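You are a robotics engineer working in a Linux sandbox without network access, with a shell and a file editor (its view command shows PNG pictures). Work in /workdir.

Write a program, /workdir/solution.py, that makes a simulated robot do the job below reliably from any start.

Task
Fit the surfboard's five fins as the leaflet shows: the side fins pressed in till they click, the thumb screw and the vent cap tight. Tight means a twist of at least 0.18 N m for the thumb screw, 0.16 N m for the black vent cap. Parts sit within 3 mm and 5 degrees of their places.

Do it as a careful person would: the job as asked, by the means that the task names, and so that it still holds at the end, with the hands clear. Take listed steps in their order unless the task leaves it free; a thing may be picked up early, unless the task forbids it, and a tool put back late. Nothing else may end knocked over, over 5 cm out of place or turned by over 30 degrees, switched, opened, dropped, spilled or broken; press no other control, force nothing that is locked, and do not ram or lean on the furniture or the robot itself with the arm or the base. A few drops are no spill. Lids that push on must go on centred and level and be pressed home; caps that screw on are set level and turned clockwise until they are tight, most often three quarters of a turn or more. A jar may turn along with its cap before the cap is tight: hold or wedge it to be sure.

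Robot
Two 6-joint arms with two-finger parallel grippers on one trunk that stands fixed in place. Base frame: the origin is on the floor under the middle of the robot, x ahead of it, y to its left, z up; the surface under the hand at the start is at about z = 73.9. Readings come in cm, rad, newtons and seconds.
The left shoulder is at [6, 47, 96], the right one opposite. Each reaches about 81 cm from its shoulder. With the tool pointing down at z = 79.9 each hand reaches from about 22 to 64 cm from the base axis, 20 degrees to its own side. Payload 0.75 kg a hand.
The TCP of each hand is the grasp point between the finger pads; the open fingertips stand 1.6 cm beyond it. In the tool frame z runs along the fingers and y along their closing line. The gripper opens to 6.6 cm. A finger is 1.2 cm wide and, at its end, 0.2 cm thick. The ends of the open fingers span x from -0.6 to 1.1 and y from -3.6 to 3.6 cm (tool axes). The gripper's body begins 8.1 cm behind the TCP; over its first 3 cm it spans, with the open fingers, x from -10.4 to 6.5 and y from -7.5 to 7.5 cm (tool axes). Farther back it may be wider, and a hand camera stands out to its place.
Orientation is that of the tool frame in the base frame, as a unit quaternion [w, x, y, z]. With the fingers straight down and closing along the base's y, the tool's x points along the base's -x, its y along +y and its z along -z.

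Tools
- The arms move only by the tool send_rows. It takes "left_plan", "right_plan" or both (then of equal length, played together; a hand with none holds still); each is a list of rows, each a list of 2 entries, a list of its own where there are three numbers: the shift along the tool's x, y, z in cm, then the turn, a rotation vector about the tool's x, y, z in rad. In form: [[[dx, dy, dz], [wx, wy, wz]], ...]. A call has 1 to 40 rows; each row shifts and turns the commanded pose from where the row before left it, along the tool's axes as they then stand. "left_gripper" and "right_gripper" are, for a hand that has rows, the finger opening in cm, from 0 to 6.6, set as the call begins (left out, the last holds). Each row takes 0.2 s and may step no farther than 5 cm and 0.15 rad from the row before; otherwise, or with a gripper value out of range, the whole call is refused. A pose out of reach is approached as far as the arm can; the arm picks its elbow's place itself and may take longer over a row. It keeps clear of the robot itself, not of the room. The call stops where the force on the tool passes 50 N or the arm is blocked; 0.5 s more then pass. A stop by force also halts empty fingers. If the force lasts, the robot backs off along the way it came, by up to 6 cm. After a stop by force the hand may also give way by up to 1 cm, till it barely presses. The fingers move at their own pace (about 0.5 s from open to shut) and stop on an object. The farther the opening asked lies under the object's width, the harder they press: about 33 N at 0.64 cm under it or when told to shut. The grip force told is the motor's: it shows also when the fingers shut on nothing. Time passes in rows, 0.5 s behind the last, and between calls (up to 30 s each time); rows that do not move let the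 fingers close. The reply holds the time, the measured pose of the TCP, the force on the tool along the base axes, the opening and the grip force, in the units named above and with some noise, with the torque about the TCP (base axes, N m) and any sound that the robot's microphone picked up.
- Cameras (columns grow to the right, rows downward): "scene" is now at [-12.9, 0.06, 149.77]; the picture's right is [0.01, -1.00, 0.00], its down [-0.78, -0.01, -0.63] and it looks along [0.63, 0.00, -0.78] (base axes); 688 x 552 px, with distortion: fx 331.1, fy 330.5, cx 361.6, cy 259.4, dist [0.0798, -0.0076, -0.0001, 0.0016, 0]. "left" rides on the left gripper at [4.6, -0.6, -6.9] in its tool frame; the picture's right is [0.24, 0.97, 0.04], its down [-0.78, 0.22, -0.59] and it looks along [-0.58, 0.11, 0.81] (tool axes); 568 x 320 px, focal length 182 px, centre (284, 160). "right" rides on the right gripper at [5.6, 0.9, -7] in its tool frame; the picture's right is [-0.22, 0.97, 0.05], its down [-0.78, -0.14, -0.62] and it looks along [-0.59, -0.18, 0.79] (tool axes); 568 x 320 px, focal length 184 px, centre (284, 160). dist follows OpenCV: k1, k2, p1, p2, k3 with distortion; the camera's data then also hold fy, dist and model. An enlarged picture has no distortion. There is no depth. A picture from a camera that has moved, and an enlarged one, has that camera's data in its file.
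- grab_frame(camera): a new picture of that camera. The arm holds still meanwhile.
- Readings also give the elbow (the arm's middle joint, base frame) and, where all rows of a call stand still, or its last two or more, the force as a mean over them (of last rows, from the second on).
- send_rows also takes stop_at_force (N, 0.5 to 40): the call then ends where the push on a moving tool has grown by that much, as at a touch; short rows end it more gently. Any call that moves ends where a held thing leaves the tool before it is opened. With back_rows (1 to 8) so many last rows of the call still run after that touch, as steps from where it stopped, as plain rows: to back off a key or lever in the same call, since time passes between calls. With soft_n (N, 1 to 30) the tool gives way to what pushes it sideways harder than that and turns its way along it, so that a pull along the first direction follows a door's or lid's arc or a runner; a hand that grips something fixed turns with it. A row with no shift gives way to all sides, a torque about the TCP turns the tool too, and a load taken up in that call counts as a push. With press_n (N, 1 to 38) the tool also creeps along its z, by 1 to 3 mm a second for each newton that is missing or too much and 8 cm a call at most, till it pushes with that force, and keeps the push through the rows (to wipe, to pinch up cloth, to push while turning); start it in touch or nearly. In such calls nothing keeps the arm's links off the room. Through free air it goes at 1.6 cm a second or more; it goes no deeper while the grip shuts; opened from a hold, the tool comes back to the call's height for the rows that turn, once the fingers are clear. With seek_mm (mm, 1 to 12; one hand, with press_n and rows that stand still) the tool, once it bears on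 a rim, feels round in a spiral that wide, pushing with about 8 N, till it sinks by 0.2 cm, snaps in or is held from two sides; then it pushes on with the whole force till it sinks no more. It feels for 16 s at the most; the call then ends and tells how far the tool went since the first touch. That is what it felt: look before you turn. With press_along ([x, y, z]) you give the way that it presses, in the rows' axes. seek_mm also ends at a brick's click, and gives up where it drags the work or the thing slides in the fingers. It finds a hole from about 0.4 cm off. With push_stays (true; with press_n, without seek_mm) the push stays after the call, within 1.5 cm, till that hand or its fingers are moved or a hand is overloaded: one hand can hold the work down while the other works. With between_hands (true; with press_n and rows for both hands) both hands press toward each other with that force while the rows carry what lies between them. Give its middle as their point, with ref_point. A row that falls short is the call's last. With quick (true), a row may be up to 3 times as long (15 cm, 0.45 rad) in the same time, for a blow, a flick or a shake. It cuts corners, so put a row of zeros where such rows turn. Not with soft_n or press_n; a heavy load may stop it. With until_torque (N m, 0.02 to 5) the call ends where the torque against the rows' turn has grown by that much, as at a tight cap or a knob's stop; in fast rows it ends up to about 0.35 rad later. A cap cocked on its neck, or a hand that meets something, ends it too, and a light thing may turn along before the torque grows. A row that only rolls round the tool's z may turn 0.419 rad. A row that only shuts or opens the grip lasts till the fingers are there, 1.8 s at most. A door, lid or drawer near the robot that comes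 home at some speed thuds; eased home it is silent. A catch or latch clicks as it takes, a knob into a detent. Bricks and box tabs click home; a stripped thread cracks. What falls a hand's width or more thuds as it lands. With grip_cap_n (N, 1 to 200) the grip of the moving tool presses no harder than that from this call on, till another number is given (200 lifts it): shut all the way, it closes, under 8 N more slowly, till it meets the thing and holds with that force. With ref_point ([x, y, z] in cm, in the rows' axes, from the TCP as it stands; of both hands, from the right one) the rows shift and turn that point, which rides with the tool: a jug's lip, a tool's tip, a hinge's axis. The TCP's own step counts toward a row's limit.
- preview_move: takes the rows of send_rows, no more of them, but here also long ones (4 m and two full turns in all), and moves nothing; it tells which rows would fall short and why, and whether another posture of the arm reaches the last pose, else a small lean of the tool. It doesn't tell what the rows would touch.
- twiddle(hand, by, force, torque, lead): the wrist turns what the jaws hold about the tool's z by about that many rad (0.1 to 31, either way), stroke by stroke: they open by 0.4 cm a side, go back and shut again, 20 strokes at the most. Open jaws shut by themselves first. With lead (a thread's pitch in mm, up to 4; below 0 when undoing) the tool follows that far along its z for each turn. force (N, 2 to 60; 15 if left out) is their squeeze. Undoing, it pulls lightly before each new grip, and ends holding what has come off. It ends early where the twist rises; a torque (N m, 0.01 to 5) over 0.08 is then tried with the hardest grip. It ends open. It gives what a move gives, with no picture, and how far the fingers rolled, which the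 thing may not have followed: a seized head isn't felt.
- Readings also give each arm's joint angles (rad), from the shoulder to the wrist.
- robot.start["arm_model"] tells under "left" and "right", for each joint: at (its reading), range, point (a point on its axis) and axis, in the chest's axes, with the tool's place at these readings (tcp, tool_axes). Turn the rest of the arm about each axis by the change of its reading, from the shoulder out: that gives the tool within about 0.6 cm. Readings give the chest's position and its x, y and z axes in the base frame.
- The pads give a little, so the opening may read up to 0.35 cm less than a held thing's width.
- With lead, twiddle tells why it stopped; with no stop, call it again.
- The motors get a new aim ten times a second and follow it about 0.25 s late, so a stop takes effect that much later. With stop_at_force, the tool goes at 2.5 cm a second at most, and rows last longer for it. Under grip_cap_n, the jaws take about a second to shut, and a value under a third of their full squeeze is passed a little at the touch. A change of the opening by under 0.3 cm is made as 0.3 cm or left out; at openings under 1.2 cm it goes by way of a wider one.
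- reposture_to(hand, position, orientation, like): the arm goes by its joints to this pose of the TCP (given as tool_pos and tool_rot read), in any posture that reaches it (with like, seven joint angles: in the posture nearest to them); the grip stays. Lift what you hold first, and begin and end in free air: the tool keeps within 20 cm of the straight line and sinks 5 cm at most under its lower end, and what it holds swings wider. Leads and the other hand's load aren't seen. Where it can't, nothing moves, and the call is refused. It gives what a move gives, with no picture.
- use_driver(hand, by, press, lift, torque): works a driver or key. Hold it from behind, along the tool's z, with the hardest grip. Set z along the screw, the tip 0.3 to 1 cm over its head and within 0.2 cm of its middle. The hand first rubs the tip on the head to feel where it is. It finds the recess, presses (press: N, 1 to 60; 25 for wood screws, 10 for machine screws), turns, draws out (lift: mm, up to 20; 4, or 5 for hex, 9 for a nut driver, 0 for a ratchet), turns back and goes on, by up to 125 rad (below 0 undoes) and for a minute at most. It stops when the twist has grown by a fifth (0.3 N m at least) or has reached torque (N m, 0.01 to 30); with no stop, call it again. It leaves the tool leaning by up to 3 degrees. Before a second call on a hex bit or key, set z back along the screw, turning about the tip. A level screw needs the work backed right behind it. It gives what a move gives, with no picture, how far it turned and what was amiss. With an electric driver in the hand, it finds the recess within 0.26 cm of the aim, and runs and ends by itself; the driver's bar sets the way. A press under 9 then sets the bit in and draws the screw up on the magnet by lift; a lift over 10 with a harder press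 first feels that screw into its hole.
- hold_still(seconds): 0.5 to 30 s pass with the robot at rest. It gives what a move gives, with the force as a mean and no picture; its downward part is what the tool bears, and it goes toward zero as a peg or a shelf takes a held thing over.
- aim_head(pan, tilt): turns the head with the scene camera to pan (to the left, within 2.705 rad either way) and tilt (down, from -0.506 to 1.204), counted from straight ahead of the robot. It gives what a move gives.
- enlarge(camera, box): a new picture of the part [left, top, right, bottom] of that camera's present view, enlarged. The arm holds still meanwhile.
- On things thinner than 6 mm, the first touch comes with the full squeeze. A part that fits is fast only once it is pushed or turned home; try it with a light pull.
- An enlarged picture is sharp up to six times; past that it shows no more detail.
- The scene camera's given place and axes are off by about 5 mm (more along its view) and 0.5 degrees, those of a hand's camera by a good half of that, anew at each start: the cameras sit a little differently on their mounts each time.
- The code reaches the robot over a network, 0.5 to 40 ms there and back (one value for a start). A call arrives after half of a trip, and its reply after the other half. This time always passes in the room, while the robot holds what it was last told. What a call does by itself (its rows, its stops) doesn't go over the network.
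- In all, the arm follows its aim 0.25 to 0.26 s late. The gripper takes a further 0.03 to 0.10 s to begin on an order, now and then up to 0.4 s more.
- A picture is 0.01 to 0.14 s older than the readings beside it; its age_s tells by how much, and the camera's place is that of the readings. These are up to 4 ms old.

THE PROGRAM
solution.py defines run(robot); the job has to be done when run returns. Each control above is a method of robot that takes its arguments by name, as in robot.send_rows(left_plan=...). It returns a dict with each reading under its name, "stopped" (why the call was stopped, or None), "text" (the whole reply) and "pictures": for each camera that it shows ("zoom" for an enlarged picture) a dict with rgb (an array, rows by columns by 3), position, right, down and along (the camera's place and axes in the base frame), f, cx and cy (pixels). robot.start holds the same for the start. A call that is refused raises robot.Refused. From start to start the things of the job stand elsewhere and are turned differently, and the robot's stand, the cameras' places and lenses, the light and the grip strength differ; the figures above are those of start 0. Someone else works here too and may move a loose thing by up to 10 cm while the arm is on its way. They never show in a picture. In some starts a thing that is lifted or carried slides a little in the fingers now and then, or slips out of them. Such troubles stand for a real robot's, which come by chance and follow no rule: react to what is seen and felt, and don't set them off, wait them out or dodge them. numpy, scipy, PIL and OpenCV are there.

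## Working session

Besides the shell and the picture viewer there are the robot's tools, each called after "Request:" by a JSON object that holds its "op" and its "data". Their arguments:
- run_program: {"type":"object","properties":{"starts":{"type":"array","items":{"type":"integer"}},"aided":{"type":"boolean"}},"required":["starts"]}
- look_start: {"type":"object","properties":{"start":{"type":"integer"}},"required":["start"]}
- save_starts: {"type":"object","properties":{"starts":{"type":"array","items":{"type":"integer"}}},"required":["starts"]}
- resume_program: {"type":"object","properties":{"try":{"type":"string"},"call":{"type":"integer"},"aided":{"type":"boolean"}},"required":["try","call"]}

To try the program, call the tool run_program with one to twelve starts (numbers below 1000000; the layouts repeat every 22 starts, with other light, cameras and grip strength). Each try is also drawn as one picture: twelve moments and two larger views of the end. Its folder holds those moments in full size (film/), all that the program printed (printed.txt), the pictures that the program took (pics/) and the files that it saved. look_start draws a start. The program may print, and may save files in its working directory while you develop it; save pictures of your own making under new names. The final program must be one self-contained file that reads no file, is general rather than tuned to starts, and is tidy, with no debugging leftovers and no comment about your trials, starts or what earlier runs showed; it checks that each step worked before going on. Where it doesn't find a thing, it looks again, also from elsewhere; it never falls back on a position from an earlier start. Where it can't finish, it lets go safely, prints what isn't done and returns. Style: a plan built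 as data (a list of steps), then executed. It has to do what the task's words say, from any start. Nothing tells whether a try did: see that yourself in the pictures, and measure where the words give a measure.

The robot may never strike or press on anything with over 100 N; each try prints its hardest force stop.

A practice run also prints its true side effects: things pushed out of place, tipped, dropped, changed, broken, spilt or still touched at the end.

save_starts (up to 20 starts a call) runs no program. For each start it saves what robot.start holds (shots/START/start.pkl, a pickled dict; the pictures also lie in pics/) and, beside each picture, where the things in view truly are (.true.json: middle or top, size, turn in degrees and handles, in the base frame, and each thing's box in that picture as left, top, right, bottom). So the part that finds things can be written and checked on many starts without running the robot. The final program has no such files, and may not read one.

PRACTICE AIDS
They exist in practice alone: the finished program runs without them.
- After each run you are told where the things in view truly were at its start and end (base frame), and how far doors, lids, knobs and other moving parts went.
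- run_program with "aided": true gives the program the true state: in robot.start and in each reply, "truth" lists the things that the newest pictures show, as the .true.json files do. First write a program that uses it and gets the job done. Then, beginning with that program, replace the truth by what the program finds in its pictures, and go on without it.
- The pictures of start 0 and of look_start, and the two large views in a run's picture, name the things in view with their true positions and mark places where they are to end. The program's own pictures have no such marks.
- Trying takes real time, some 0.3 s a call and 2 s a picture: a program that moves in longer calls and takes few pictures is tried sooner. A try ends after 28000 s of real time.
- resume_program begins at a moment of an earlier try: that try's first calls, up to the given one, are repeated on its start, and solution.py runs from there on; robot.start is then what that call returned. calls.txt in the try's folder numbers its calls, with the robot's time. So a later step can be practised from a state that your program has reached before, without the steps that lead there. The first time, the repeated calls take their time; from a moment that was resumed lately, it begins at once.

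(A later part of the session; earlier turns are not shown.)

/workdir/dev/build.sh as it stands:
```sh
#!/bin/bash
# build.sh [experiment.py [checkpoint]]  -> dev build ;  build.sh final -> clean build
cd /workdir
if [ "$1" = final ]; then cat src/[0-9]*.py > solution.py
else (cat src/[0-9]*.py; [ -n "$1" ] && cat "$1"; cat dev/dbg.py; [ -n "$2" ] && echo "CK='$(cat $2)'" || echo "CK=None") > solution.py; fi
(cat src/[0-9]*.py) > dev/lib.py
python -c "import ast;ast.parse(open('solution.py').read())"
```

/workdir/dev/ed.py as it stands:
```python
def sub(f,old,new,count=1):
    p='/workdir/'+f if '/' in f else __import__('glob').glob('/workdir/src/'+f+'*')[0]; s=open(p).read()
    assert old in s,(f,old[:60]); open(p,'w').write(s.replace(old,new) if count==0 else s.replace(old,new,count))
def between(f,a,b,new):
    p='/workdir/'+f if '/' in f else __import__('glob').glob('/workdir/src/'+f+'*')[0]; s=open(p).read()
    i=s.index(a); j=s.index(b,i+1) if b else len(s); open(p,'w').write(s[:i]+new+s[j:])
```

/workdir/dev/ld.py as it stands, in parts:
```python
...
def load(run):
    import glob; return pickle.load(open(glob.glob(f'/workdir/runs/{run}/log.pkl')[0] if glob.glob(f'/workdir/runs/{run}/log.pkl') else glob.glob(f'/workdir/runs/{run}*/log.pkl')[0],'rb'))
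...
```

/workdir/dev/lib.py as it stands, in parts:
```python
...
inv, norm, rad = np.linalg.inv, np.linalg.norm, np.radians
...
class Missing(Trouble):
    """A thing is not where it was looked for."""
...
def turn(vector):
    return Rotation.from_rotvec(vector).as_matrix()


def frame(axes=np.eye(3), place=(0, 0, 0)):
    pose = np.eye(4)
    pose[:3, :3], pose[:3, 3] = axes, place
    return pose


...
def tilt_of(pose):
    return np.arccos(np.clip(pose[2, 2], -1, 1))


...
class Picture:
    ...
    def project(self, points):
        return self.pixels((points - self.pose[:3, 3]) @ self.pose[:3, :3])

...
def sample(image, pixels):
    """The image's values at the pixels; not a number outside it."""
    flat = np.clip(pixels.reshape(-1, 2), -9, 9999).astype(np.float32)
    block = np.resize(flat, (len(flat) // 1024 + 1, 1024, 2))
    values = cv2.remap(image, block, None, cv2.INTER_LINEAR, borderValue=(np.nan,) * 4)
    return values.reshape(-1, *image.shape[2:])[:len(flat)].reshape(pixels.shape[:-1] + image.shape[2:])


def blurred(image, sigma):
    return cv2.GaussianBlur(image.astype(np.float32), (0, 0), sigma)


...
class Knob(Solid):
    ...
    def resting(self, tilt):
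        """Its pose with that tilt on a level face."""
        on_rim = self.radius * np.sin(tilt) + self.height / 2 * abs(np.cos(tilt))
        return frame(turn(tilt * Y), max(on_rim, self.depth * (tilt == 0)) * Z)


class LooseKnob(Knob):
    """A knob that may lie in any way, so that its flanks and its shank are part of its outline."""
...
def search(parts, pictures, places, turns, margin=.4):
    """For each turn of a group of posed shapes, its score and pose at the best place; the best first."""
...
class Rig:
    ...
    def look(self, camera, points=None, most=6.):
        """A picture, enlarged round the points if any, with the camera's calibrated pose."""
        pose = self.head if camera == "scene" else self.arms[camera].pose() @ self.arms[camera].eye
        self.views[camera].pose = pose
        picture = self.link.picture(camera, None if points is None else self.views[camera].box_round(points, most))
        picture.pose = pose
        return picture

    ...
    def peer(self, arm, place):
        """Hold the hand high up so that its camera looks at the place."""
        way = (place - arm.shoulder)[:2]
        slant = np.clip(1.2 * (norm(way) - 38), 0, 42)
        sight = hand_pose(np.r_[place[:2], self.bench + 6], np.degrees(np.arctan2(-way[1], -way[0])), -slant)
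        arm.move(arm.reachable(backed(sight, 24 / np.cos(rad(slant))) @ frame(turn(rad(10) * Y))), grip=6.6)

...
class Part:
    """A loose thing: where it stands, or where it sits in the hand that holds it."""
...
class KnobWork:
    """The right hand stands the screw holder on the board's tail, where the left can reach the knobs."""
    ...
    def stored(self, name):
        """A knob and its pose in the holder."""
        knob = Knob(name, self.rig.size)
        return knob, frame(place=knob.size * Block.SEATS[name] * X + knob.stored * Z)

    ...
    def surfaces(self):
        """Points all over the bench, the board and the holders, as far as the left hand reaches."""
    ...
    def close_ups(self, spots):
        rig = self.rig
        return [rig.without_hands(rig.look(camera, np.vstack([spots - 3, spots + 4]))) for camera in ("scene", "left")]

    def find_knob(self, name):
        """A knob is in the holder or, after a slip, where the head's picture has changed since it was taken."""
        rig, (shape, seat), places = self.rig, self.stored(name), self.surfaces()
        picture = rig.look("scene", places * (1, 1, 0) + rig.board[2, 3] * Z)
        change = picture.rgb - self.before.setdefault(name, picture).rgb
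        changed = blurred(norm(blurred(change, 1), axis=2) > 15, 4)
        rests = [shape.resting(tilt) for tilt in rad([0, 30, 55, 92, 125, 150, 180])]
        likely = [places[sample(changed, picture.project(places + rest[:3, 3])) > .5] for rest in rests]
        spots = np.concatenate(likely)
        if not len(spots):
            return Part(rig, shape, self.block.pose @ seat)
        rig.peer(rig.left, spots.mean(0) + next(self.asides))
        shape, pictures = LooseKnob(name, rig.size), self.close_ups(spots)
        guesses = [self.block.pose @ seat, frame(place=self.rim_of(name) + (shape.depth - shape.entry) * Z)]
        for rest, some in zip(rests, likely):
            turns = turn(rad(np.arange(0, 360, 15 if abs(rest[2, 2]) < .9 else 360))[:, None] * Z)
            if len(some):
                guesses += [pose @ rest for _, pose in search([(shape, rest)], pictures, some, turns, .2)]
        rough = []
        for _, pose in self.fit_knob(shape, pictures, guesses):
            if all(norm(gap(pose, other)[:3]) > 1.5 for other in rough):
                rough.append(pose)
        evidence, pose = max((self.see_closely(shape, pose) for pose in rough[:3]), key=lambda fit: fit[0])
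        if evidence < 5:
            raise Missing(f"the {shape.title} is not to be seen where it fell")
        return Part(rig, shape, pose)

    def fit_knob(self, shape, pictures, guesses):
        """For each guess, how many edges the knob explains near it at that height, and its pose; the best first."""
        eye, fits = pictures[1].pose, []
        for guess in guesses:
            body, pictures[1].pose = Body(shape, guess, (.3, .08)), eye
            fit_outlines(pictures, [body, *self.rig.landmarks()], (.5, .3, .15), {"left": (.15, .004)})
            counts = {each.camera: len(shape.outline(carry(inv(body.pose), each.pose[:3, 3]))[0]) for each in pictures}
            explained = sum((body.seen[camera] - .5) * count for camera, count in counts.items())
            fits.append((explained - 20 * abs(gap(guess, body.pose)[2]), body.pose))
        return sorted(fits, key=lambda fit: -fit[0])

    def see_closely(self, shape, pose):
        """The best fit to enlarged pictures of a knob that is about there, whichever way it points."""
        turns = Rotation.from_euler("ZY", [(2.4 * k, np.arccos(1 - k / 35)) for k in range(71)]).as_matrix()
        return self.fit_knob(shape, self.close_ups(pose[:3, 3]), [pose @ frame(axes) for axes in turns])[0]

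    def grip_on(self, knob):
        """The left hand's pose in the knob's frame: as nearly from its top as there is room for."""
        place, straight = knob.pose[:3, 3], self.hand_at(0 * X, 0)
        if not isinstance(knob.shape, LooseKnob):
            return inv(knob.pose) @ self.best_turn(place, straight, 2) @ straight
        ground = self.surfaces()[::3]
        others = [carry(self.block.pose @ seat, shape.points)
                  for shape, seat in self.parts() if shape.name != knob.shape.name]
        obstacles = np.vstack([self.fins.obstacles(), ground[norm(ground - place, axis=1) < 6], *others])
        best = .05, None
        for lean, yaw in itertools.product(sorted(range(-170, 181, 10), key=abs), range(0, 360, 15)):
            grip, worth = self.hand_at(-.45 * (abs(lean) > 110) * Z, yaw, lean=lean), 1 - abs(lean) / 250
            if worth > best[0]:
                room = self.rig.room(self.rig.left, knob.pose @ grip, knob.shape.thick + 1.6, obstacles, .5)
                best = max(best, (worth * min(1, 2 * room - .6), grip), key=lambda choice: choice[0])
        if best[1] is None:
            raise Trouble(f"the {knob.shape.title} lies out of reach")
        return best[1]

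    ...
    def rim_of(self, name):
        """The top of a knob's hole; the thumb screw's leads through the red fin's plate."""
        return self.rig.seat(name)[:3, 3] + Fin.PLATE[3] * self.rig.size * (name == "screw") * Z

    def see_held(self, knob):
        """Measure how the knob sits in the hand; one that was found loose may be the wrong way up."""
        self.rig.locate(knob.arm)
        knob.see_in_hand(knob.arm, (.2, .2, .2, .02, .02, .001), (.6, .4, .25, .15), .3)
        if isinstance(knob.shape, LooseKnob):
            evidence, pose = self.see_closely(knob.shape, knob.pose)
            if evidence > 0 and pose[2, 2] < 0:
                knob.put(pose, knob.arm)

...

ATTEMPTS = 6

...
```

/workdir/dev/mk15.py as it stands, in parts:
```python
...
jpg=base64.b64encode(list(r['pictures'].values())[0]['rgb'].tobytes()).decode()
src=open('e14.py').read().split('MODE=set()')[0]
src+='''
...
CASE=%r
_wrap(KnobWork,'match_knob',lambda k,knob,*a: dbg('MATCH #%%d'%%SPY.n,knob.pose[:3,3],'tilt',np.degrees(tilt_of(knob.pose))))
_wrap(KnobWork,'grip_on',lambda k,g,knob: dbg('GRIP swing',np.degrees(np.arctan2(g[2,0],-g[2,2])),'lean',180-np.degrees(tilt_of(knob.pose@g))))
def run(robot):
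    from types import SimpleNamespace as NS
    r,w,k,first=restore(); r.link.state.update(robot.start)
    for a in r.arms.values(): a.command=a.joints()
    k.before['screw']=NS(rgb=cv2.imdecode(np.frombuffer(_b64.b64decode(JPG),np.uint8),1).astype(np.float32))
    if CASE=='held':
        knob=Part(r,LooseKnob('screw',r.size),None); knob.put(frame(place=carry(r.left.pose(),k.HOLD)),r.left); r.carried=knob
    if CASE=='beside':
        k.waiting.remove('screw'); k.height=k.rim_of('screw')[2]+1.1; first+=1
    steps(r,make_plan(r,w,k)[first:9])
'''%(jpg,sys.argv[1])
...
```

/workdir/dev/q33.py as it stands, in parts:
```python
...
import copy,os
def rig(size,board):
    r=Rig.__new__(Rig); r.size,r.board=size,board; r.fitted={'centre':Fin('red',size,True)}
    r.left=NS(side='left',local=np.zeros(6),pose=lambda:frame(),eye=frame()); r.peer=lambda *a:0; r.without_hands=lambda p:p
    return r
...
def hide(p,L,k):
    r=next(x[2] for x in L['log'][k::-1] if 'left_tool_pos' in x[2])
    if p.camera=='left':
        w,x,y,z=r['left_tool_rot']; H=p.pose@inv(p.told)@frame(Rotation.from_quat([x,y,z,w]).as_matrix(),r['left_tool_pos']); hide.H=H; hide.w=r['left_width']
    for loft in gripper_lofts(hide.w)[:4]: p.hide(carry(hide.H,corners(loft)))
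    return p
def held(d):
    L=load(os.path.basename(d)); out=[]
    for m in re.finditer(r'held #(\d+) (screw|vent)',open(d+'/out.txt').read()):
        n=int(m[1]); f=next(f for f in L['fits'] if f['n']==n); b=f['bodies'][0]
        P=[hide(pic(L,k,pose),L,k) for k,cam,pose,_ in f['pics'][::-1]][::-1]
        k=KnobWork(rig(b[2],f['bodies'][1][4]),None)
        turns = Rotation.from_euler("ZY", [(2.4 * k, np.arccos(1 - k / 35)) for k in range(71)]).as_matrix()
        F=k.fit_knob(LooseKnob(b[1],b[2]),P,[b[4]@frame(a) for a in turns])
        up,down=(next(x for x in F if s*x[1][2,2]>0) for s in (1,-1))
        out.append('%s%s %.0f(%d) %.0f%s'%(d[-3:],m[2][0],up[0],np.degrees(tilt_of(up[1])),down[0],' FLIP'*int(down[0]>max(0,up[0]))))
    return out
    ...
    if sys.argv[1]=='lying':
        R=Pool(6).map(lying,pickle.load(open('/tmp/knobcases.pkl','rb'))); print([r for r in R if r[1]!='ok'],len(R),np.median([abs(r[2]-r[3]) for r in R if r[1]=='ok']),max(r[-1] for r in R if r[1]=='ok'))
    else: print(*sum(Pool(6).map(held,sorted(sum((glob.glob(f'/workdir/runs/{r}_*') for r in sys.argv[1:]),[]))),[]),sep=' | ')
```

```bash
cd /workdir/dev && cat > p4.py <<'E'
from ed import *
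between('60','    def find_knob(self, name):','    def fit_knob(','''    def find_knob(self, name):
        """A knob is in the holder or, after a slip, where the head's picture has changed since it was taken."""
        rig, (shape, seat), places = self.rig, self.stored(name), self.surfaces()
        picture = rig.look("scene", places * (1, 1, 0) + rig.board[2, 3] * Z)
        change = picture.rgb - self.before.setdefault(name, picture).rgb
        changed = blurred(norm(blurred(change, 1), axis=2) > 15, 4)
        likely = {tilt: places[sample(changed, picture.project(places + shape.resting(tilt)[:3, 3])) > .5]
                  for tilt in rad([0, 30, 55, 92, 125, 150, 180])}
        spots = np.concatenate([*likely.values()])
        if not len(spots):
            return Part(rig, shape, self.block.pose @ seat)
        rig.peer(rig.left, spots.mean(0) + next(self.asides))
        shape, tried, fits = LooseKnob(name, rig.size), [], []
        for _, pose in self.match_knob(shape, likely, spots):
            if len(tried) < 3 and all(norm(pose[:3, 3] - other) > 2 for other in tried):
                tried.append(pose[:3, 3])
                near = {tilt: some[norm(some[:, :2] - pose[:2, 3], axis=1) < 2] for tilt, some in likely.items()}
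                fits += self.match_knob(shape, near, pose[:3, 3])
        evidence, pose = max(fits, key=lambda fit: fit[0])
        if evidence < 5:
            raise Missing(f"the {shape.title} is not to be seen where it fell")
        return Part(rig, shape, pose)

    def match_knob(self, shape, likely, spots):
        """Fit the knob to close-ups of the spots: in the holder, in its hole, and at the likely places for each tilt."""
        pictures, hole = self.close_ups(spots), self.rim_of(shape.name) + (shape.depth - shape.entry) * Z
        guesses = [self.block.pose @ self.stored(shape.name)[1], frame(place=hole)]
        for tilt, some in likely.items():
            rest, turns = shape.resting(tilt), turn(rad(np.arange(0, 360, 15 if 0 < tilt < 3 else 360))[:, None] * Z)
            if len(some):
                guesses += [pose @ rest for _, pose in search([(shape, rest)], pictures, some, turns, .2)]
        return self.fit_knob(shape, pictures, guesses)

''')
between('60','    def see_closely(','    def grip_on(self','')
sub('60','''            evidence, pose = self.see_closely(knob.shape, knob.pose)
''','''            turns = Rotation.from_euler("ZY", [(2.4 * k, np.arccos(1 - k / 35)) for k in range(71)]).as_matrix()
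            guesses = [knob.pose @ frame(axes) for axes in turns]
            evidence, pose = self.fit_knob(knob.shape, self.close_ups(knob.pose[:3, 3]), guesses)[0]
''')
sub('dev/q33.py',"(screw|vent)'","(screw|vent) slid'")
sub('dev/q33.py',"Pool(6).map","lmap",0)
sub('dev/q33.py',"def rig(","lmap=lambda f,a:list(map(f,a))\ndef rig(")
E
python p4.py; ./build.sh final; awk 'length>120' ../src/*.py; export OMP_NUM_THREADS=1; python q33.py 054 062 063
```

```text
        """Fit the knob to close-ups of the spots: in the holder, in its hole, and at the likely places for each tilt."""Traceback (most recent call last):
  File "/workdir/dev/q33.py", line 37, in <module>
    else: print(*sum(lmap(held,sorted(sum((glob.glob(f'/workdir/runs/{r}_*') for r in sys.argv[1:]),[]))),[]),sep=' | ')
                     ~~~~^^^^^^^^^^^^^^^^^^^^^^^^^^^^^^^^^^^^^^^^^^^^^^^^^^^^^^^^^^^^^^^^^^^^^^^^^^^^^^^^
  File "/workdir/dev/q33.py", line 5, in <lambda>
    lmap=lambda f,a:list(map(f,a))
                    ~~~~^^^^^^^^^^
  File "/workdir/dev/q33.py", line 24, in held
    L=load(os.path.basename(d)); out=[]
  File "/workdir/dev/ld.py", line 5, in load
    import glob; return pickle.load(open(glob.glob(f'/workdir/runs/{run}/log.pkl')[0] if glob.glob(f'/workdir/runs/{run}/log.pkl') else glob.glob(f'/workdir/runs/{run}*/log.pkl')[0],'rb'))
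                                                                                                                                        ~~~~~~~~~~~~~~~~~~~~~~~~~~~~~~~~~~~~~~~~~~^^^
IndexError: list index out of range
```

```bash
cd /workdir/dev && export OMP_NUM_THREADS=1; python q33.py lying
```

```text
Still running in the background as job /tmp/bash_jobs.1000/6fb241afca8d (pid 4772).
```

```bash
cd /workdir/dev && sed -i "s|    L=load(os.path.basename(d)); out=\[\]|    if not os.path.exists(d+'/log.pkl'): return []\n    L=load(os.path.basename(d)); out=[]|" q33.py; python - <<'E'
from ed import *
sub('60','Fit the knob to close-ups of the spots: in the holder, in its hole, and at the likely places for each tilt.','Fit the knob to close-ups of the spots: in the holder, in its hole, and where each tilt is likely.')
E
ls ../runs/05[34]_*/log.pkl | wc -l; export OMP_NUM_THREADS=1; python q33.py 054 062 063; cat /tmp/bash_jobs.1000/6fb241afca8d/stdout
```

```text
23
133s 2(0) -19 | 133v -16(0) -21 | 134s -8(1) -31 | 134v -12(0) -14 | 135s -5(0) -30 | 135v -17(11) -18 | 136s -12(0) -30 | 136v -17(12) -17 | 137s -21(2) -40 | 137v -22(0) -15 | 138s -20(1) -35 | 138v -23(13) -21 | 139s -16(1) -39 | 139v -18(0) -21 | 140s -4(2) -29 | 140v -18(12) -16 | 141s -21(1) -42 | 141v -21(13) -19 | 142s -10(1) -25 | 142v -18(1) -22 | 154s -19(1) -37 | 154v -16(12) -18 | 147s -6(45) -7 | 147s -19(45) -17 | 147s -12(4) -28 | 147s 1(1) -28
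```

```bash
cd /workdir/dev && cat > q34.py <<'E'
from q33 import *
ims=[]
for run,n in (('062',12),('062',90),('062',259),('063',250)):
    L=load(run+'_start147'); f=next(f for f in L['fits'] if f['n']==n); b=f['bodies'][0]
    P=[hide(pic(L,k,pose),L,k) for k,cam,pose,_ in f['pics'][::-1]][::-1]
    k=KnobWork(rig(b[2],f['bodies'][1][4]),None)
    turns = Rotation.from_euler("ZY", [(2.4 * k, np.arccos(1 - k / 35)) for k in range(71)]).as_matrix()
    F=k.fit_knob(LooseKnob(b[1],b[2]),P,[b[3]@frame(a) for a in turns])
    for s in (1,-1):
        e,pose=next(x for x in F if s*x[1][2,2]>0); print(run,n,'%.0f tilt %d'%(e,np.degrees(tilt_of(pose))))
E
OMP_NUM_THREADS=1 python q34.py;  cat /tmp/bash_jobs.1000/6fb241afca8d/stdout
```

```text
062 12 -11 tilt 12
062 12 4 tilt 136
062 90 -12 tilt 27
062 90 15 tilt 153
062 259 -30 tilt 8
062 259 -33 tilt 174
063 250 -14 tilt 3
063 250 -28 tilt 175
```

```bash
cd /workdir/dev && python - <<'E'
from ed import *
sub('60','''            guesses = [knob.pose @ frame(axes) for axes in turns]
            evidence, pose = self.fit_knob(knob.shape, self.close_ups(knob.pose[:3, 3]), guesses)[0]
            if evidence > 0 and pose[2, 2] < 0:
''','''            fits = self.fit_knob(knob.shape, self.close_ups(knob.pose[:3, 3]), knob.pose @ [*map(frame, turns)])
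            _, pose = max(fits, key=lambda fit: fit[0] - 10 * (fit[1][2, 2] < 0))
            if pose[2, 2] < 0:
''')
sub('70','ATTEMPTS = 6','ATTEMPTS = 10')
E
while [ ! -f /tmp/bash_jobs.1000/6fb241afca8d/rc ]; do sleep 5; done; cat /tmp/bash_jobs.1000/6fb241afca8d/std*
```

```text
[('2_17s', 'BAD', 93, 150, 19), ('2_8s', 'missing', 180), ('0_7s', 'missing', 93), ('1_0s', 'BAD', 0, 28, 33)] 50 1.0 34
```

```bash
cd /workdir/dev && sed -i "s/_wrap(KnobWork,'match_knob'/_wrap(KnobWork,'find_knob'/; s/^src=open('e14.py').read().split('MODE=set()')\[0\]/src=open('e14.py').read().split('MODE=set()')[0].replace('plan[4][1].__self__','plan[0][1].__self__.fins')/; s/    steps(r,make_plan(r,w,k)\[first:9\])/    KnobWork.is_tight=lambda *a: True; steps(r,make_plan(r,w,k)[first:9])/" mk15.py; python mk15.py fallen
```

```text
enlarge {'camera': 'scene', 'box': [141, 175, 411, 392]}
```

Request:
{"op": "resume_program", "data": {"try": "056_start147", "call": 187}}

```text
start 147: the program ran to its end; ended at 580 s after 188 calls; force stops 0; side effects: none; picture: runs/064_start147/film.png
truly, at the start (base frame, cm): red centre fin middle [62.3, -9.8, 82.3], turned -102.0 degrees; orange fin middle [38.6, -6.8, 81.3], turned -102.0 degrees; orange fin middle [44.3, -8.0, 81.3], turned -102.0 degrees; yellow fin middle [50.1, -9.0, 80.0], turned -102.0 degrees; yellow fin middle [55.7, -10.2, 80.0], turned -102.0 degrees; thumb screw middle [43.0, -26.0, 76.6], turned 43.0 degrees; black vent cap middle [48.3, -23.8, 76.6], turned -30.0 degrees; screw holder middle [45.7, -24.9, 75.3], turned -68.0 degrees; fin holder middle [50.3, -8.0, 75.4], turned -102.0 degrees
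truly, at the end (base frame, cm): red centre fin middle [55.0, 18.5, 88.5], turned -93.0 degrees; orange fin middle [38.6, -6.8, 81.3], turned -102.0 degrees; orange fin middle [44.3, -8.0, 81.3], turned -102.0 degrees; yellow fin middle [50.1, -9.0, 80.0], turned -102.0 degrees; yellow fin middle [55.8, -10.2, 80.0], turned -102.0 degrees; thumb screw middle [55.5, 27.4, 83.8], turned -63.0 degrees; black vent cap middle [46.5, 17.6, 85.4], turned 36.0 degrees
set the thumb screw in: the thumb screw is not to be seen where it was
set the thumb screw in: the thumb screw has to be taken anew from its top
DONE
```

```bash
cd /workdir/dev && grep -v "^#[0-9]* f" ../runs/064_start147/out.txt | cut -c1-150; python mk15.py held
```

```text
STEP #0 set the thumb screw in
MATCH #11 [44.33 15.49 86.87] tilt 55.27
GRIP swing -30.00 lean 27.30
TROUBLE #32 the thumb screw is not to be seen where it was ['insert', 'pick', 'see_knob', 'measure']
MATCH #52 [45.37 15.57 86.98] tilt 128.51
GRIP swing -100.00 lean 29.27
take #72 screw left [0.27 0.17 1.24][ 1.3 -79.9 -1.1] 2.26
sink screw False 0.04
TROUBLE #86 the thumb screw has to be taken anew from its top ['insert']
MATCH #106 [47.22 30.42 84.65] tilt 60.20
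GRIP swing 0.00 lean 61.13
take #133 screw left [ 0.07 -0.04 1.3 ][179.9 -0. 180. ] 2.22
held #146 screw slid [-0.01 -0.03 -0.04][ 0. -0.2 -0. ] local [-0.11 0.03 0.06] 41 [0.73 0.34] [0.72 0.38]
sink screw False 0.39
sink screw True 0.73
sink screw False 0.76
STEP #174 tighten the thumb screw
take #180 screw left [ 0.16 -0.04 1.23][ -40.2 -0.1 -179.8] 2.22
stroke 5.72 [ 0.18 -0.03 1.13] h 2.00
DONE
cpu 103.15
enlarge {'camera': 'scene', 'box': [141, 175, 411, 392]}
```

Request:
{"op": "resume_program", "data": {"try": "056_start147", "call": 223}}

```text
start 147: the program ran to its end; ended at 520 s after 129 calls; force stops 0; side effects: none; picture: runs/065_start147/film.png
truly, at the start (base frame, cm): red centre fin middle [62.3, -9.8, 82.3], turned -102.0 degrees; orange fin middle [38.6, -6.8, 81.3], turned -102.0 degrees; orange fin middle [44.3, -8.0, 81.3], turned -102.0 degrees; yellow fin middle [50.1, -9.0, 80.0], turned -102.0 degrees; yellow fin middle [55.7, -10.2, 80.0], turned -102.0 degrees; thumb screw middle [43.0, -26.0, 76.6], turned 43.0 degrees; black vent cap middle [48.3, -23.8, 76.6], turned -30.0 degrees; screw holder middle [45.7, -24.9, 75.3], turned -68.0 degrees; fin holder middle [50.3, -8.0, 75.4], turned -102.0 degrees
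truly, at the end (base frame, cm): red centre fin middle [55.0, 18.5, 88.5], turned -92.0 degrees; orange fin middle [38.6, -6.8, 81.3], turned -102.0 degrees; orange fin middle [44.3, -8.0, 81.3], turned -102.0 degrees; yellow fin middle [50.1, -9.0, 80.0], turned -102.0 degrees; yellow fin middle [55.8, -10.2, 80.0], turned -102.0 degrees; thumb screw middle [55.5, 27.4, 83.8], turned 12.0 degrees; black vent cap middle [46.2, 18.9, 85.4], turned 35.0 degrees
set the thumb screw in: the thumb screw is not held from its top
set the thumb screw in: the thumb screw has to be taken anew from its top
DONE
```

```bash
cd /workdir/dev && grep -v "^#[0-9]* f" ../runs/065_start147/out.txt | cut -c1-150; python mk15.py beside
```

```text
STEP #0 set the thumb screw in
held #12 screw slid [-0.04 0.08 0.04][-0. -0. -0.] local [-0.11 0.02 0.03] 41 [0.36 0.45] [0.39 0.45]
TROUBLE #14 the thumb screw is not held from its top ['insert', 'set_in']
sink screw False 0.20
TROUBLE #32 the thumb screw has to be taken anew from its top ['insert']
MATCH #52 [48.14 30.09 84.65] tilt 94.68
GRIP swing -30.00 lean 64.74
take #69 screw left [0.22 0.05 1.27][-180. -29.9 -180. ] 2.18
held #82 screw slid [-0.16 -0.05 0.33][0.1 0.1 0. ] local [-0.17 0.02 0.04] 41 [0.7 0.58] [0.74 0.56]
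sink screw True 0.78
sink screw False 0.88
STEP #106 tighten the thumb screw
take #121 screw left [ 0.19 -0.04 1.33][-40.1 -0. 179.8] 2.22
stroke 5.72 [ 0.23 -0.02 1.18] h 1.97
DONE
cpu 47.15
enlarge {'camera': 'scene', 'box': [141, 175, 411, 392]}
```

Request:
{"op": "resume_program", "data": {"try": "056_start147", "call": 260}}

```text
start 147: the program ran to its end; ended at 688 s after 204 calls; force stops 0; side effects: none; picture: runs/066_start147/film.png
truly, at the start (base frame, cm): red centre fin middle [62.3, -9.8, 82.3], turned -102.0 degrees; orange fin middle [38.6, -6.8, 81.3], turned -102.0 degrees; orange fin middle [44.3, -8.0, 81.3], turned -102.0 degrees; yellow fin middle [50.1, -9.0, 80.0], turned -102.0 degrees; yellow fin middle [55.7, -10.2, 80.0], turned -102.0 degrees; thumb screw middle [43.0, -26.0, 76.6], turned 43.0 degrees; black vent cap middle [48.3, -23.8, 76.6], turned -30.0 degrees; screw holder middle [45.7, -24.9, 75.3], turned -68.0 degrees; fin holder middle [50.3, -8.0, 75.4], turned -102.0 degrees
truly, at the end (base frame, cm): red centre fin middle [55.0, 18.5, 88.5], turned -92.0 degrees; orange fin middle [38.6, -6.8, 81.3], turned -102.0 degrees; orange fin middle [44.3, -8.0, 81.3], turned -102.0 degrees; yellow fin middle [50.1, -9.0, 80.0], turned -102.0 degrees; yellow fin middle [55.8, -10.2, 80.0], turned -102.0 degrees; thumb screw middle [55.5, 27.4, 83.8], turned -37.0 degrees; black vent cap middle [46.2, 18.9, 85.4], turned 35.0 degrees
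tighten the thumb screw: the thumb screw has to be taken anew from its top
tighten the thumb screw: the thumb screw has to be taken anew from its top
DONE
```

```bash
cd /workdir/dev && grep -v "^#[0-9]* f" ../runs/066_start147/out.txt | cut -c1-150; ./build.sh final
```

```text
STEP #0 tighten the thumb screw
MATCH #12 [53.68 27.67 84.28] tilt 179.18
GRIP swing 130.00 lean 49.19
take #32 screw left [0.66 0.16 1.53][-57.9 32.5 -40.9] 2.26
sink screw False -0.06
TROUBLE #44 the thumb screw has to be taken anew from its top ['tighten', 'keep_set', 'insert']
MATCH #64 [47.84 29.59 84.45] tilt 93.66
GRIP swing -50.00 lean 43.67
take #87 screw left [0.32 0.03 1.24][179.8 -50.3 179.9] 2.26
sink screw False -0.06
TROUBLE #99 the thumb screw has to be taken anew from its top ['tighten', 'keep_set', 'insert']
MATCH #119 [48.46 30.25 84.74] tilt 62.31
GRIP swing 10.00 lean 53.32
take #141 screw left [ 0.4 -0.15 1.25][ -0.3 -9.6 -179.8] 2.22
held #154 screw slid [-0.13 0.12 0. ][0.2 0.3 0. ] local [-0.01 0.01 0.06] 41 [0.49 0.44] [0.59 0.36]
sink screw False 0.34
sink screw True 0.77
sink screw False 0.81
take #196 screw left [ 0.2 -0.05 1.21][-40.1 0. 179.9] 2.22
stroke 5.71 [ 0.22 -0.05 1.14] h 2.01
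DONE
cpu 84.09
```

```bash
cd /workdir && dev/build.sh final && rm -rf src_067 && cp -r src src_067; awk 'length>120' solution.py; grep -n "dbg\|open(\|pickle\|truth" solution.py; diff src_056/60_knobs.py src/60_knobs.py | grep '^>' | cut -c3-; ls runs | tail -2
```

```text
    def close_ups(self, spots):
        rig = self.rig
        return [rig.without_hands(rig.look(camera, np.vstack([spots - 3, spots + 4]))) for camera in ("scene", "left")]

        likely = {tilt: places[sample(changed, picture.project(places + shape.resting(tilt)[:3, 3])) > .5]
                  for tilt in rad([0, 30, 55, 92, 125, 150, 180])}
        spots = np.concatenate([*likely.values()])
        shape, tried, fits = LooseKnob(name, rig.size), [], []
        for _, pose in self.match_knob(shape, likely, spots):
            if len(tried) < 3 and all(norm(pose[:3, 3] - other) > 2 for other in tried):
                tried.append(pose[:3, 3])
                near = {tilt: some[norm(some[:, :2] - pose[:2, 3], axis=1) < 2] for tilt, some in likely.items()}
                fits += self.match_knob(shape, near, pose[:3, 3])
        evidence, pose = max(fits, key=lambda fit: fit[0])
        if evidence < 5:
            raise Missing(f"the {shape.title} is not to be seen where it fell")
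        return Part(rig, shape, pose)

    def match_knob(self, shape, likely, spots):
        """Fit the knob to close-ups of the spots: in the holder, in its hole, and where each tilt is likely."""
        pictures, hole = self.close_ups(spots), self.rim_of(shape.name) + (shape.depth - shape.entry) * Z
        guesses = [self.block.pose @ self.stored(shape.name)[1], frame(place=hole)]
        for tilt, some in likely.items():
            rest, turns = shape.resting(tilt), turn(rad(np.arange(0, 360, 15 if 0 < tilt < 3 else 360))[:, None] * Z)
        return self.fit_knob(shape, pictures, guesses)
    def fit_knob(self, shape, pictures, guesses):
        """For each guess, how many edges the knob explains near it at that height, and its pose; the best first."""
        return sorted(fits, key=lambda fit: -fit[0])
    def see_held(self, knob):
        """Measure how the knob sits in the hand; one that was found loose may be the wrong way up."""
        self.rig.locate(knob.arm)
        knob.see_in_hand(knob.arm, (.2, .2, .2, .02, .02, .001), (.6, .4, .25, .15), .3)
        if isinstance(knob.shape, LooseKnob):
            turns = Rotation.from_euler("ZY", [(2.4 * k, np.arccos(1 - k / 35)) for k in range(71)]).as_matrix()
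            fits = self.fit_knob(knob.shape, self.close_ups(knob.pose[:3, 3]), knob.pose @ [*map(frame, turns)])
            _, pose = max(fits, key=lambda fit: fit[0] - 10 * (fit[1][2, 2] < 0))
            if pose[2, 2] < 0:
                knob.put(pose, knob.arm)

            self.see_held(knob)
                raise Trouble(f"the {shape.title} is not held from its top")
    def keep_set(self, shape):
        """Set the knob in anew if, with the hand out of the way, it is not to be seen in its hole."""
        if shape.name not in self.waiting and self.rig.left.pose()[2, 3] > self.height + 10:
            try:
                self.see_set(shape)
            except Missing:
                self.waiting.append(shape.name)
        if shape.name in self.waiting:
            self.insert(shape.name)

        self.keep_set(shape)
065_start147
066_start147
```

Request:
{"op": "run_program", "data": {"starts": [157,158,159,160,161,162,163,164,165,166,167,168]}}

```text
start 157: the program ran to its end; ended at 1664 s after 1096 calls; force stops 0; side effects: none; picture: runs/067_start157/film.png
truly, at the start (base frame, cm): red centre fin middle [59.4, -8.5, 82.2], turned -94.0 degrees; orange fin middle [34.5, -8.8, 81.2], turned -94.0 degrees; orange fin middle [40.6, -9.2, 81.2], turned -94.0 degrees; yellow fin middle [46.6, -9.4, 79.8], turned -94.0 degrees; yellow fin middle [52.7, -9.8, 79.8], turned -94.0 degrees; thumb screw middle [32.6, -23.1, 76.3], turned -63.0 degrees; black vent cap middle [38.5, -24.4, 76.3], turned -124.0 degrees; screw holder middle [35.6, -23.7, 74.9], turned -102.0 degrees; fin holder middle [46.7, -8.4, 75.0], turned -94.0 degrees
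truly, at the end (base frame, cm): red centre fin middle [52.7, 16.2, 88.7], turned -93.0 degrees; orange fin middle [38.3, 32.4, 87.7], turned -93.0 degrees; orange fin middle [68.6, 30.9, 87.7], turned -93.0 degrees; yellow fin middle [41.5, 19.4, 86.3], turned -93.0 degrees; yellow fin middle [64.1, 18.3, 86.3], turned -93.0 degrees; thumb screw middle [53.1, 25.4, 83.4], turned 176.0 degrees; black vent cap middle [53.8, 39.0, 83.0], turned 157.0 degrees; screw holder middle [35.8, -23.6, 74.9], turned -102.0 degrees
All five fins are fitted, and the thumb screw and the vent cap are tight.

start 158: the program ran to its end; ended at 1479 s after 984 calls; force stops 0; side effects: none; picture: runs/067_start158/film.png
truly, at the start (base frame, cm): red centre fin middle [59.9, -1.1, 81.7], turned -70.0 degrees; orange fin middle [37.1, -11.6, 80.7], turned -70.0 degrees; orange fin middle [42.9, -9.5, 80.7], turned -70.0 degrees; yellow fin middle [48.5, -7.2, 79.3], turned -70.0 degrees; yellow fin middle [54.3, -5.1, 79.3], turned -70.0 degrees; thumb screw middle [42.1, -28.6, 75.7], turned -75.0 degrees; black vent cap middle [48.1, -29.6, 75.7], turned 87.0 degrees; screw holder middle [45.1, -29.1, 74.3], turned -100.0 degrees; fin holder middle [48.2, -6.2, 74.4], turned -70.0 degrees
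truly, at the end (base frame, cm): red centre fin middle [50.6, 16.2, 88.2], turned -92.0 degrees; orange fin middle [36.0, 32.4, 87.2], turned -92.0 degrees; orange fin middle [66.5, 31.2, 87.2], turned -92.0 degrees; yellow fin middle [39.3, 19.3, 85.9], turned -92.0 degrees; yellow fin middle [62.1, 18.4, 85.9], turned -92.0 degrees; thumb screw middle [51.0, 25.5, 82.9], turned 23.0 degrees; black vent cap middle [51.5, 39.2, 82.5], turned 28.0 degrees; screw holder middle [45.4, -29.0, 74.3], turned -100.0 degrees
All five fins are fitted, and the thumb screw and the vent cap are tight.

start 159: the program ran to its end; ended at 1715 s after 1110 calls; force stops 0; side effects: none; picture: runs/067_start159/film.png
truly, at the start (base frame, cm): red centre fin middle [61.9, -7.4, 81.6], turned -106.0 degrees; orange fin middle [38.6, -2.8, 80.6], turned -107.0 degrees; orange fin middle [44.2, -4.5, 80.6], turned -106.0 degrees; yellow fin middle [49.8, -5.8, 79.3], turned -106.0 degrees; yellow fin middle [55.4, -7.4, 79.3], turned -106.0 degrees; thumb screw middle [36.1, -23.2, 75.9], turned 149.0 degrees; black vent cap middle [41.5, -25.2, 75.9], turned -148.0 degrees; screw holder middle [38.8, -24.2, 74.6], turned -110.0 degrees; fin holder middle [50.1, -4.8, 74.7], turned -106.0 degrees
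truly, at the end (base frame, cm): red centre fin middle [49.8, 20.5, 87.7], turned -85.0 degrees; orange fin middle [34.2, 34.1, 86.8], turned -85.0 degrees; orange fin middle [63.0, 36.4, 86.8], turned -85.0 degrees; yellow fin middle [38.8, 22.2, 85.5], turned -86.0 degrees; yellow fin middle [60.3, 23.9, 85.5], turned -86.0 degrees; thumb screw middle [49.1, 29.3, 82.7], turned 13.0 degrees; black vent cap middle [48.0, 42.3, 82.3], turned -176.0 degrees; screw holder middle [39.3, -24.4, 74.6], turned -110.0 degrees
All five fins are fitted, and the thumb screw and the vent cap are tight.

start 160: the program ran to its end; ended at 626 s after 500 calls; force stops 0; side effects: fin screw holder tipped; picture: runs/067_start160/film.png
truly, at the start (base frame, cm): red centre fin middle [61.5, -5.2, 83.9], turned -88.0 degrees; orange fin middle [35.7, -8.4, 82.8], turned -88.0 degrees; orange fin middle [42.1, -8.2, 82.8], turned -88.0 degrees; yellow fin middle [48.4, -7.6, 81.4], turned -88.0 degrees; yellow fin middle [54.7, -7.4, 81.4], turned -88.0 degrees; thumb screw middle [54.7, -26.0, 77.7], turned -73.0 degrees; black vent cap middle [60.6, -28.3, 77.7], turned -154.0 degrees; fin holder middle [48.4, -6.6, 76.4], turned -88.0 degrees; screw holder middle [57.6, -27.1, 76.2], turned -111.0 degrees
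truly, at the end (base frame, cm): red centre fin middle [51.5, 17.5, 90.7], turned -88.0 degrees; orange fin middle [33.1, -8.7, 82.8], turned -89.0 degrees; orange fin middle [40.6, -8.4, 82.8], turned -89.0 degrees; yellow fin middle [46.1, -8.1, 81.4], turned -89.0 degrees; yellow fin middle [52.4, -7.9, 81.4], turned -89.0 degrees; thumb screw middle [45.6, 4.1, 76.0], turned 10.0 degrees
bring the screw holder within reach: something has slipped out of the right hand
bring the screw holder within reach: the screw holder is not to be seen
bring the screw holder within reach: the screw holder is not to be seen
bring the screw holder within reach: the screw holder is not to be seen
bring the screw holder within reach: the screw holder is not to be seen
bring the screw holder within reach: the screw holder is not to be seen
bring the screw holder within reach: the screw holder is not to be seen
bring the screw holder within reach: the right hand does not hold the screw holder
bring the screw holder within reach: the screw holder is not to be seen
bring the screw holder within reach: the right hand does not hold the screw holder
Not done: bring the screw holder within reach; set the thumb screw in; tighten the thumb screw; set the vent cap in; tighten the vent cap; put the screw holder back; set the far rear fin in; press the far rear fin till it clicks; set the near rear fin in; press the near rear fin till it clicks; set the far front fin in; press the far front fin till it clicks; set the near front fin in; press the near front fin till it clicks.

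start 161: the program ran to its end; ended at 1935 s after 1251 calls; force stops 0; side effects: none; picture: runs/067_start161/film.png
truly, at the start (base frame, cm): red centre fin middle [60.4, -10.7, 82.7], turned -106.0 degrees; orange fin middle [36.2, -6.1, 81.6], turned -106.0 degrees; orange fin middle [42.0, -7.7, 81.6], turned -106.0 degrees; yellow fin middle [47.8, -9.0, 80.3], turned -106.0 degrees; yellow fin middle [53.6, -10.7, 80.3], turned -106.0 degrees; thumb screw middle [47.2, -23.7, 76.8], turned 169.0 degrees; black vent cap middle [53.1, -24.8, 76.8], turned 167.0 degrees; fin holder middle [48.1, -8.1, 75.5], turned -106.0 degrees; screw holder middle [50.2, -24.3, 75.4], turned -101.0 degrees
truly, at the end (base frame, cm): red centre fin middle [51.3, 16.1, 89.1], turned -90.0 degrees; orange fin middle [36.2, 31.3, 88.1], turned -90.0 degrees; orange fin middle [66.2, 31.5, 88.1], turned -90.0 degrees; yellow fin middle [40.1, 18.6, 86.7], turned -90.0 degrees; yellow fin middle [62.5, 18.8, 86.7], turned -90.0 degrees; thumb screw middle [51.2, 25.2, 83.8], turned -124.0 degrees; black vent cap middle [51.1, 38.7, 83.4], turned 141.0 degrees; screw holder middle [50.4, -24.2, 75.4], turned -101.0 degrees
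set the near front fin in: something has slipped out of the right hand
All five fins are fitted, and the thumb screw and the vent cap are tight.

start 162: the program ran to its end; ended at 1781 s after 1151 calls; force stops 0; side effects: none; picture: runs/067_start162/film.png
truly, at the start (base frame, cm): red centre fin middle [58.3, -10.2, 82.6], turned -103.0 degrees; orange fin middle [33.2, -6.8, 81.5], turned -103.0 degrees; orange fin middle [39.2, -8.1, 81.5], turned -103.0 degrees; yellow fin middle [45.3, -9.2, 80.1], turned -103.0 degrees; yellow fin middle [51.3, -10.6, 80.1], turned -103.0 degrees; thumb screw middle [39.7, -25.3, 76.5], turned -10.0 degrees; black vent cap middle [45.2, -28.3, 76.5], turned -110.0 degrees; fin holder middle [45.5, -8.2, 75.2], turned -103.0 degrees; screw holder middle [42.5, -26.8, 75.1], turned -119.0 degrees
truly, at the end (base frame, cm): red centre fin middle [50.9, 18.5, 89.2], turned -94.0 degrees; orange fin middle [36.6, 35.4, 88.1], turned -94.0 degrees; orange fin middle [67.5, 33.1, 88.1], turned -94.0 degrees; yellow fin middle [39.6, 22.1, 86.7], turned -94.0 degrees; yellow fin middle [62.6, 20.4, 86.7], turned -94.0 degrees; thumb screw middle [51.6, 27.9, 83.7], turned -12.0 degrees; black vent cap middle [52.6, 41.8, 83.4], turned -39.0 degrees; screw holder middle [42.6, -26.7, 75.1], turned -119.0 degrees
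All five fins are fitted, and the thumb screw and the vent cap are tight.

start 163: the program ran to its end; ended at 1478 s after 991 calls; force stops 0; side effects: none; picture: runs/067_start163/film.png
truly, at the start (base frame, cm): red centre fin middle [55.2, -2.9, 82.1], turned -111.0 degrees; orange fin middle [31.8, 3.9, 81.1], turned -111.0 degrees; orange fin middle [37.4, 1.7, 81.1], turned -111.0 degrees; yellow fin middle [43.0, -0.1, 79.8], turned -111.0 degrees; yellow fin middle [48.5, -2.3, 79.8], turned -111.0 degrees; thumb screw middle [51.8, -26.5, 76.4], turned 115.0 degrees; black vent cap middle [56.6, -23.0, 76.4], turned 94.0 degrees; fin holder middle [43.4, 0.8, 75.1], turned -111.0 degrees; screw holder middle [54.2, -24.8, 75.0], turned -53.0 degrees
truly, at the end (base frame, cm): red centre fin middle [48.3, 21.5, 88.5], turned -84.0 degrees; orange fin middle [31.9, 35.0, 87.5], turned -83.0 degrees; orange fin middle [61.4, 38.3, 87.5], turned -84.0 degrees; yellow fin middle [37.0, 23.0, 86.2], turned -84.0 degrees; yellow fin middle [59.0, 25.4, 86.2], turned -84.0 degrees; thumb screw middle [47.3, 30.6, 83.3], turned 55.0 degrees; black vent cap middle [45.9, 43.8, 82.9], turned -45.0 degrees; screw holder middle [54.4, -24.7, 75.0], turned -53.0 degrees
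All five fins are fitted, and the thumb screw and the vent cap are tight.

start 164: the program ran to its end; ended at 1627 s after 1141 calls; force stops 0; side effects: none; picture: runs/067_start164/film.png
truly, at the start (base frame, cm): red centre fin middle [60.9, -4.4, 82.4], turned -86.0 degrees; orange fin middle [35.7, -8.2, 81.3], turned -86.0 degrees; orange fin middle [41.9, -7.8, 81.3], turned -86.0 degrees; yellow fin middle [48.1, -7.1, 79.9], turned -86.0 degrees; yellow fin middle [54.3, -6.7, 79.9], turned -86.0 degrees; thumb screw middle [45.0, -27.1, 76.3], turned 153.0 degrees; black vent cap middle [50.5, -30.0, 76.3], turned 155.0 degrees; screw holder middle [47.8, -28.5, 74.9], turned -119.0 degrees; fin holder middle [48.0, -6.0, 75.0], turned -86.0 degrees
truly, at the end (base frame, cm): red centre fin middle [52.4, 18.3, 89.0], turned -89.0 degrees; orange fin middle [36.6, 33.9, 88.0], turned -89.0 degrees; orange fin middle [67.7, 34.4, 88.0], turned -89.0 degrees; yellow fin middle [40.7, 20.8, 86.6], turned -89.0 degrees; yellow fin middle [64.0, 21.2, 86.6], turned -89.0 degrees; thumb screw middle [52.3, 27.7, 83.6], turned -121.0 degrees; black vent cap middle [52.1, 41.7, 83.2], turned 24.0 degrees; screw holder middle [48.2, -28.2, 74.9], turned -118.0 degrees
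set the thumb screw in: something has slipped out of the left hand
All five fins are fitted, and the thumb screw and the vent cap are tight.

start 165: the program ran to its end; ended at 1578 s after 1045 calls; force stops 0; side effects: none; picture: runs/067_start165/film.png
truly, at the start (base frame, cm): red centre fin middle [57.5, -1.8, 81.7], turned -84.0 degrees; orange fin middle [34.1, -6.3, 80.7], turned -84.0 degrees; orange fin middle [39.9, -5.7, 80.7], turned -84.0 degrees; yellow fin middle [45.6, -4.8, 79.4], turned -82.0 degrees; yellow fin middle [51.4, -4.2, 79.4], turned -84.0 degrees; thumb screw middle [50.2, -23.9, 76.0], turned 44.0 degrees; black vent cap middle [56.0, -23.6, 76.0], turned 67.0 degrees; fin holder middle [45.5, -3.9, 74.7], turned -84.0 degrees; screw holder middle [53.1, -23.8, 74.6], turned -86.0 degrees
truly, at the end (base frame, cm): red centre fin middle [53.1, 18.2, 87.9], turned -91.0 degrees; orange fin middle [38.9, 33.4, 86.9], turned -91.0 degrees; orange fin middle [68.0, 32.8, 86.9], turned -91.0 degrees; yellow fin middle [42.3, 21.0, 85.6], turned -91.0 degrees; yellow fin middle [64.1, 20.6, 85.6], turned -91.0 degrees; thumb screw middle [53.3, 27.1, 82.8], turned -164.0 degrees; black vent cap middle [53.6, 40.2, 82.4], turned -123.0 degrees; screw holder middle [53.3, -23.8, 74.6], turned -86.0 degrees
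All five fins are fitted, and the thumb screw and the vent cap are tight.

start 166: the program ran to its end; ended at 2003 s after 1306 calls; force stops 0; side effects: none; picture: runs/067_start166/film.png
truly, at the start (base frame, cm): red centre fin middle [52.4, -1.6, 81.1], turned -85.0 degrees; orange fin middle [29.3, -5.5, 80.1], turned -85.0 degrees; orange fin middle [35.0, -5.1, 80.1], turned -85.0 degrees; yellow fin middle [40.7, -4.3, 78.9], turned -85.0 degrees; yellow fin middle [46.3, -3.8, 78.9], turned -85.0 degrees; thumb screw middle [45.7, -16.1, 75.6], turned 103.0 degrees; black vent cap middle [51.3, -17.2, 75.6], turned 171.0 degrees; fin holder middle [40.6, -3.4, 74.3], turned -85.0 degrees; screw holder middle [48.5, -16.6, 74.2], turned -101.0 degrees
truly, at the end (base frame, cm): red centre fin middle [47.5, 27.6, 87.2], turned -87.0 degrees; orange fin middle [32.3, 41.3, 86.3], turned -86.0 degrees; orange fin middle [60.8, 43.1, 86.3], turned -86.0 degrees; yellow fin middle [36.7, 29.5, 85.0], turned -86.0 degrees; yellow fin middle [57.9, 30.8, 85.0], turned -86.0 degrees; thumb screw middle [46.9, 36.3, 82.2], turned -140.0 degrees; black vent cap middle [46.1, 49.1, 81.9], turned -46.0 degrees; screw holder middle [48.7, -19.4, 74.2], turned -86.0 degrees
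All five fins are fitted, and the thumb screw and the vent cap are tight.

start 167: the program ran to its end; ended at 1653 s after 1087 calls; force stops 0; side effects: none; picture: runs/067_start167/film.png
truly, at the start (base frame, cm): red centre fin middle [62.0, -7.9, 81.2], turned -90.0 degrees; orange fin middle [39.2, -10.1, 80.2], turned -90.0 degrees; orange fin middle [44.8, -10.1, 80.2], turned -90.0 degrees; yellow fin middle [50.4, -9.7, 79.0], turned -90.0 degrees; yellow fin middle [56.0, -9.7, 79.0], turned -90.0 degrees; thumb screw middle [46.3, -24.4, 75.7], turned -52.0 degrees; black vent cap middle [51.6, -22.8, 75.7], turned -126.0 degrees; screw holder middle [48.9, -23.6, 74.4], turned -73.0 degrees; fin holder middle [50.4, -8.8, 74.5], turned -90.0 degrees
truly, at the end (base frame, cm): red centre fin middle [50.7, 14.3, 87.1], turned -85.0 degrees; orange fin middle [35.5, 27.3, 86.2], turned -85.0 degrees; orange fin middle [63.3, 29.7, 86.2], turned -85.0 degrees; yellow fin middle [40.1, 15.8, 84.9], turned -85.0 degrees; yellow fin middle [60.8, 17.6, 84.9], turned -85.0 degrees; thumb screw middle [49.9, 22.8, 82.2], turned 97.0 degrees; black vent cap middle [48.8, 35.3, 81.9], turned 90.0 degrees; screw holder middle [49.1, -23.3, 74.4], turned -73.0 degrees
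All five fins are fitted, and the thumb screw and the vent cap are tight.

start 168: the program ran to its end; ended at 1652 s after 1083 calls; force stops 0; side effects: none; picture: runs/067_start168/film.png
truly, at the start (base frame, cm): red centre fin middle [57.8, 0.0, 83.2], turned -74.0 degrees; orange fin middle [35.5, -8.6, 82.2], turned -74.0 degrees; orange fin middle [41.1, -7.0, 82.2], turned -74.0 degrees; yellow fin middle [46.6, -5.1, 80.9], turned -74.0 degrees; yellow fin middle [52.3, -3.5, 80.9], turned -74.0 degrees; thumb screw middle [42.4, -24.3, 77.5], turned 21.0 degrees; black vent cap middle [48.1, -25.7, 77.5], turned -1.0 degrees; screw holder middle [45.3, -25.0, 76.1], turned -104.0 degrees; fin holder middle [46.4, -4.2, 76.2], turned -74.0 degrees
truly, at the end (base frame, cm): red centre fin middle [50.3, 16.8, 89.4], turned -91.0 degrees; orange fin middle [35.8, 31.9, 88.5], turned -91.0 degrees; orange fin middle [65.0, 31.6, 88.5], turned -91.0 degrees; yellow fin middle [39.4, 19.5, 87.2], turned -90.0 degrees; yellow fin middle [61.2, 19.3, 87.2], turned -91.0 degrees; thumb screw middle [50.4, 25.7, 84.3], turned -82.0 degrees; black vent cap middle [50.5, 38.9, 83.9], turned 103.0 degrees; screw holder middle [45.2, -25.0, 76.1], turned -104.0 degrees
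All five fins are fitted, and the thumb screw and the vent cap are tight.
```

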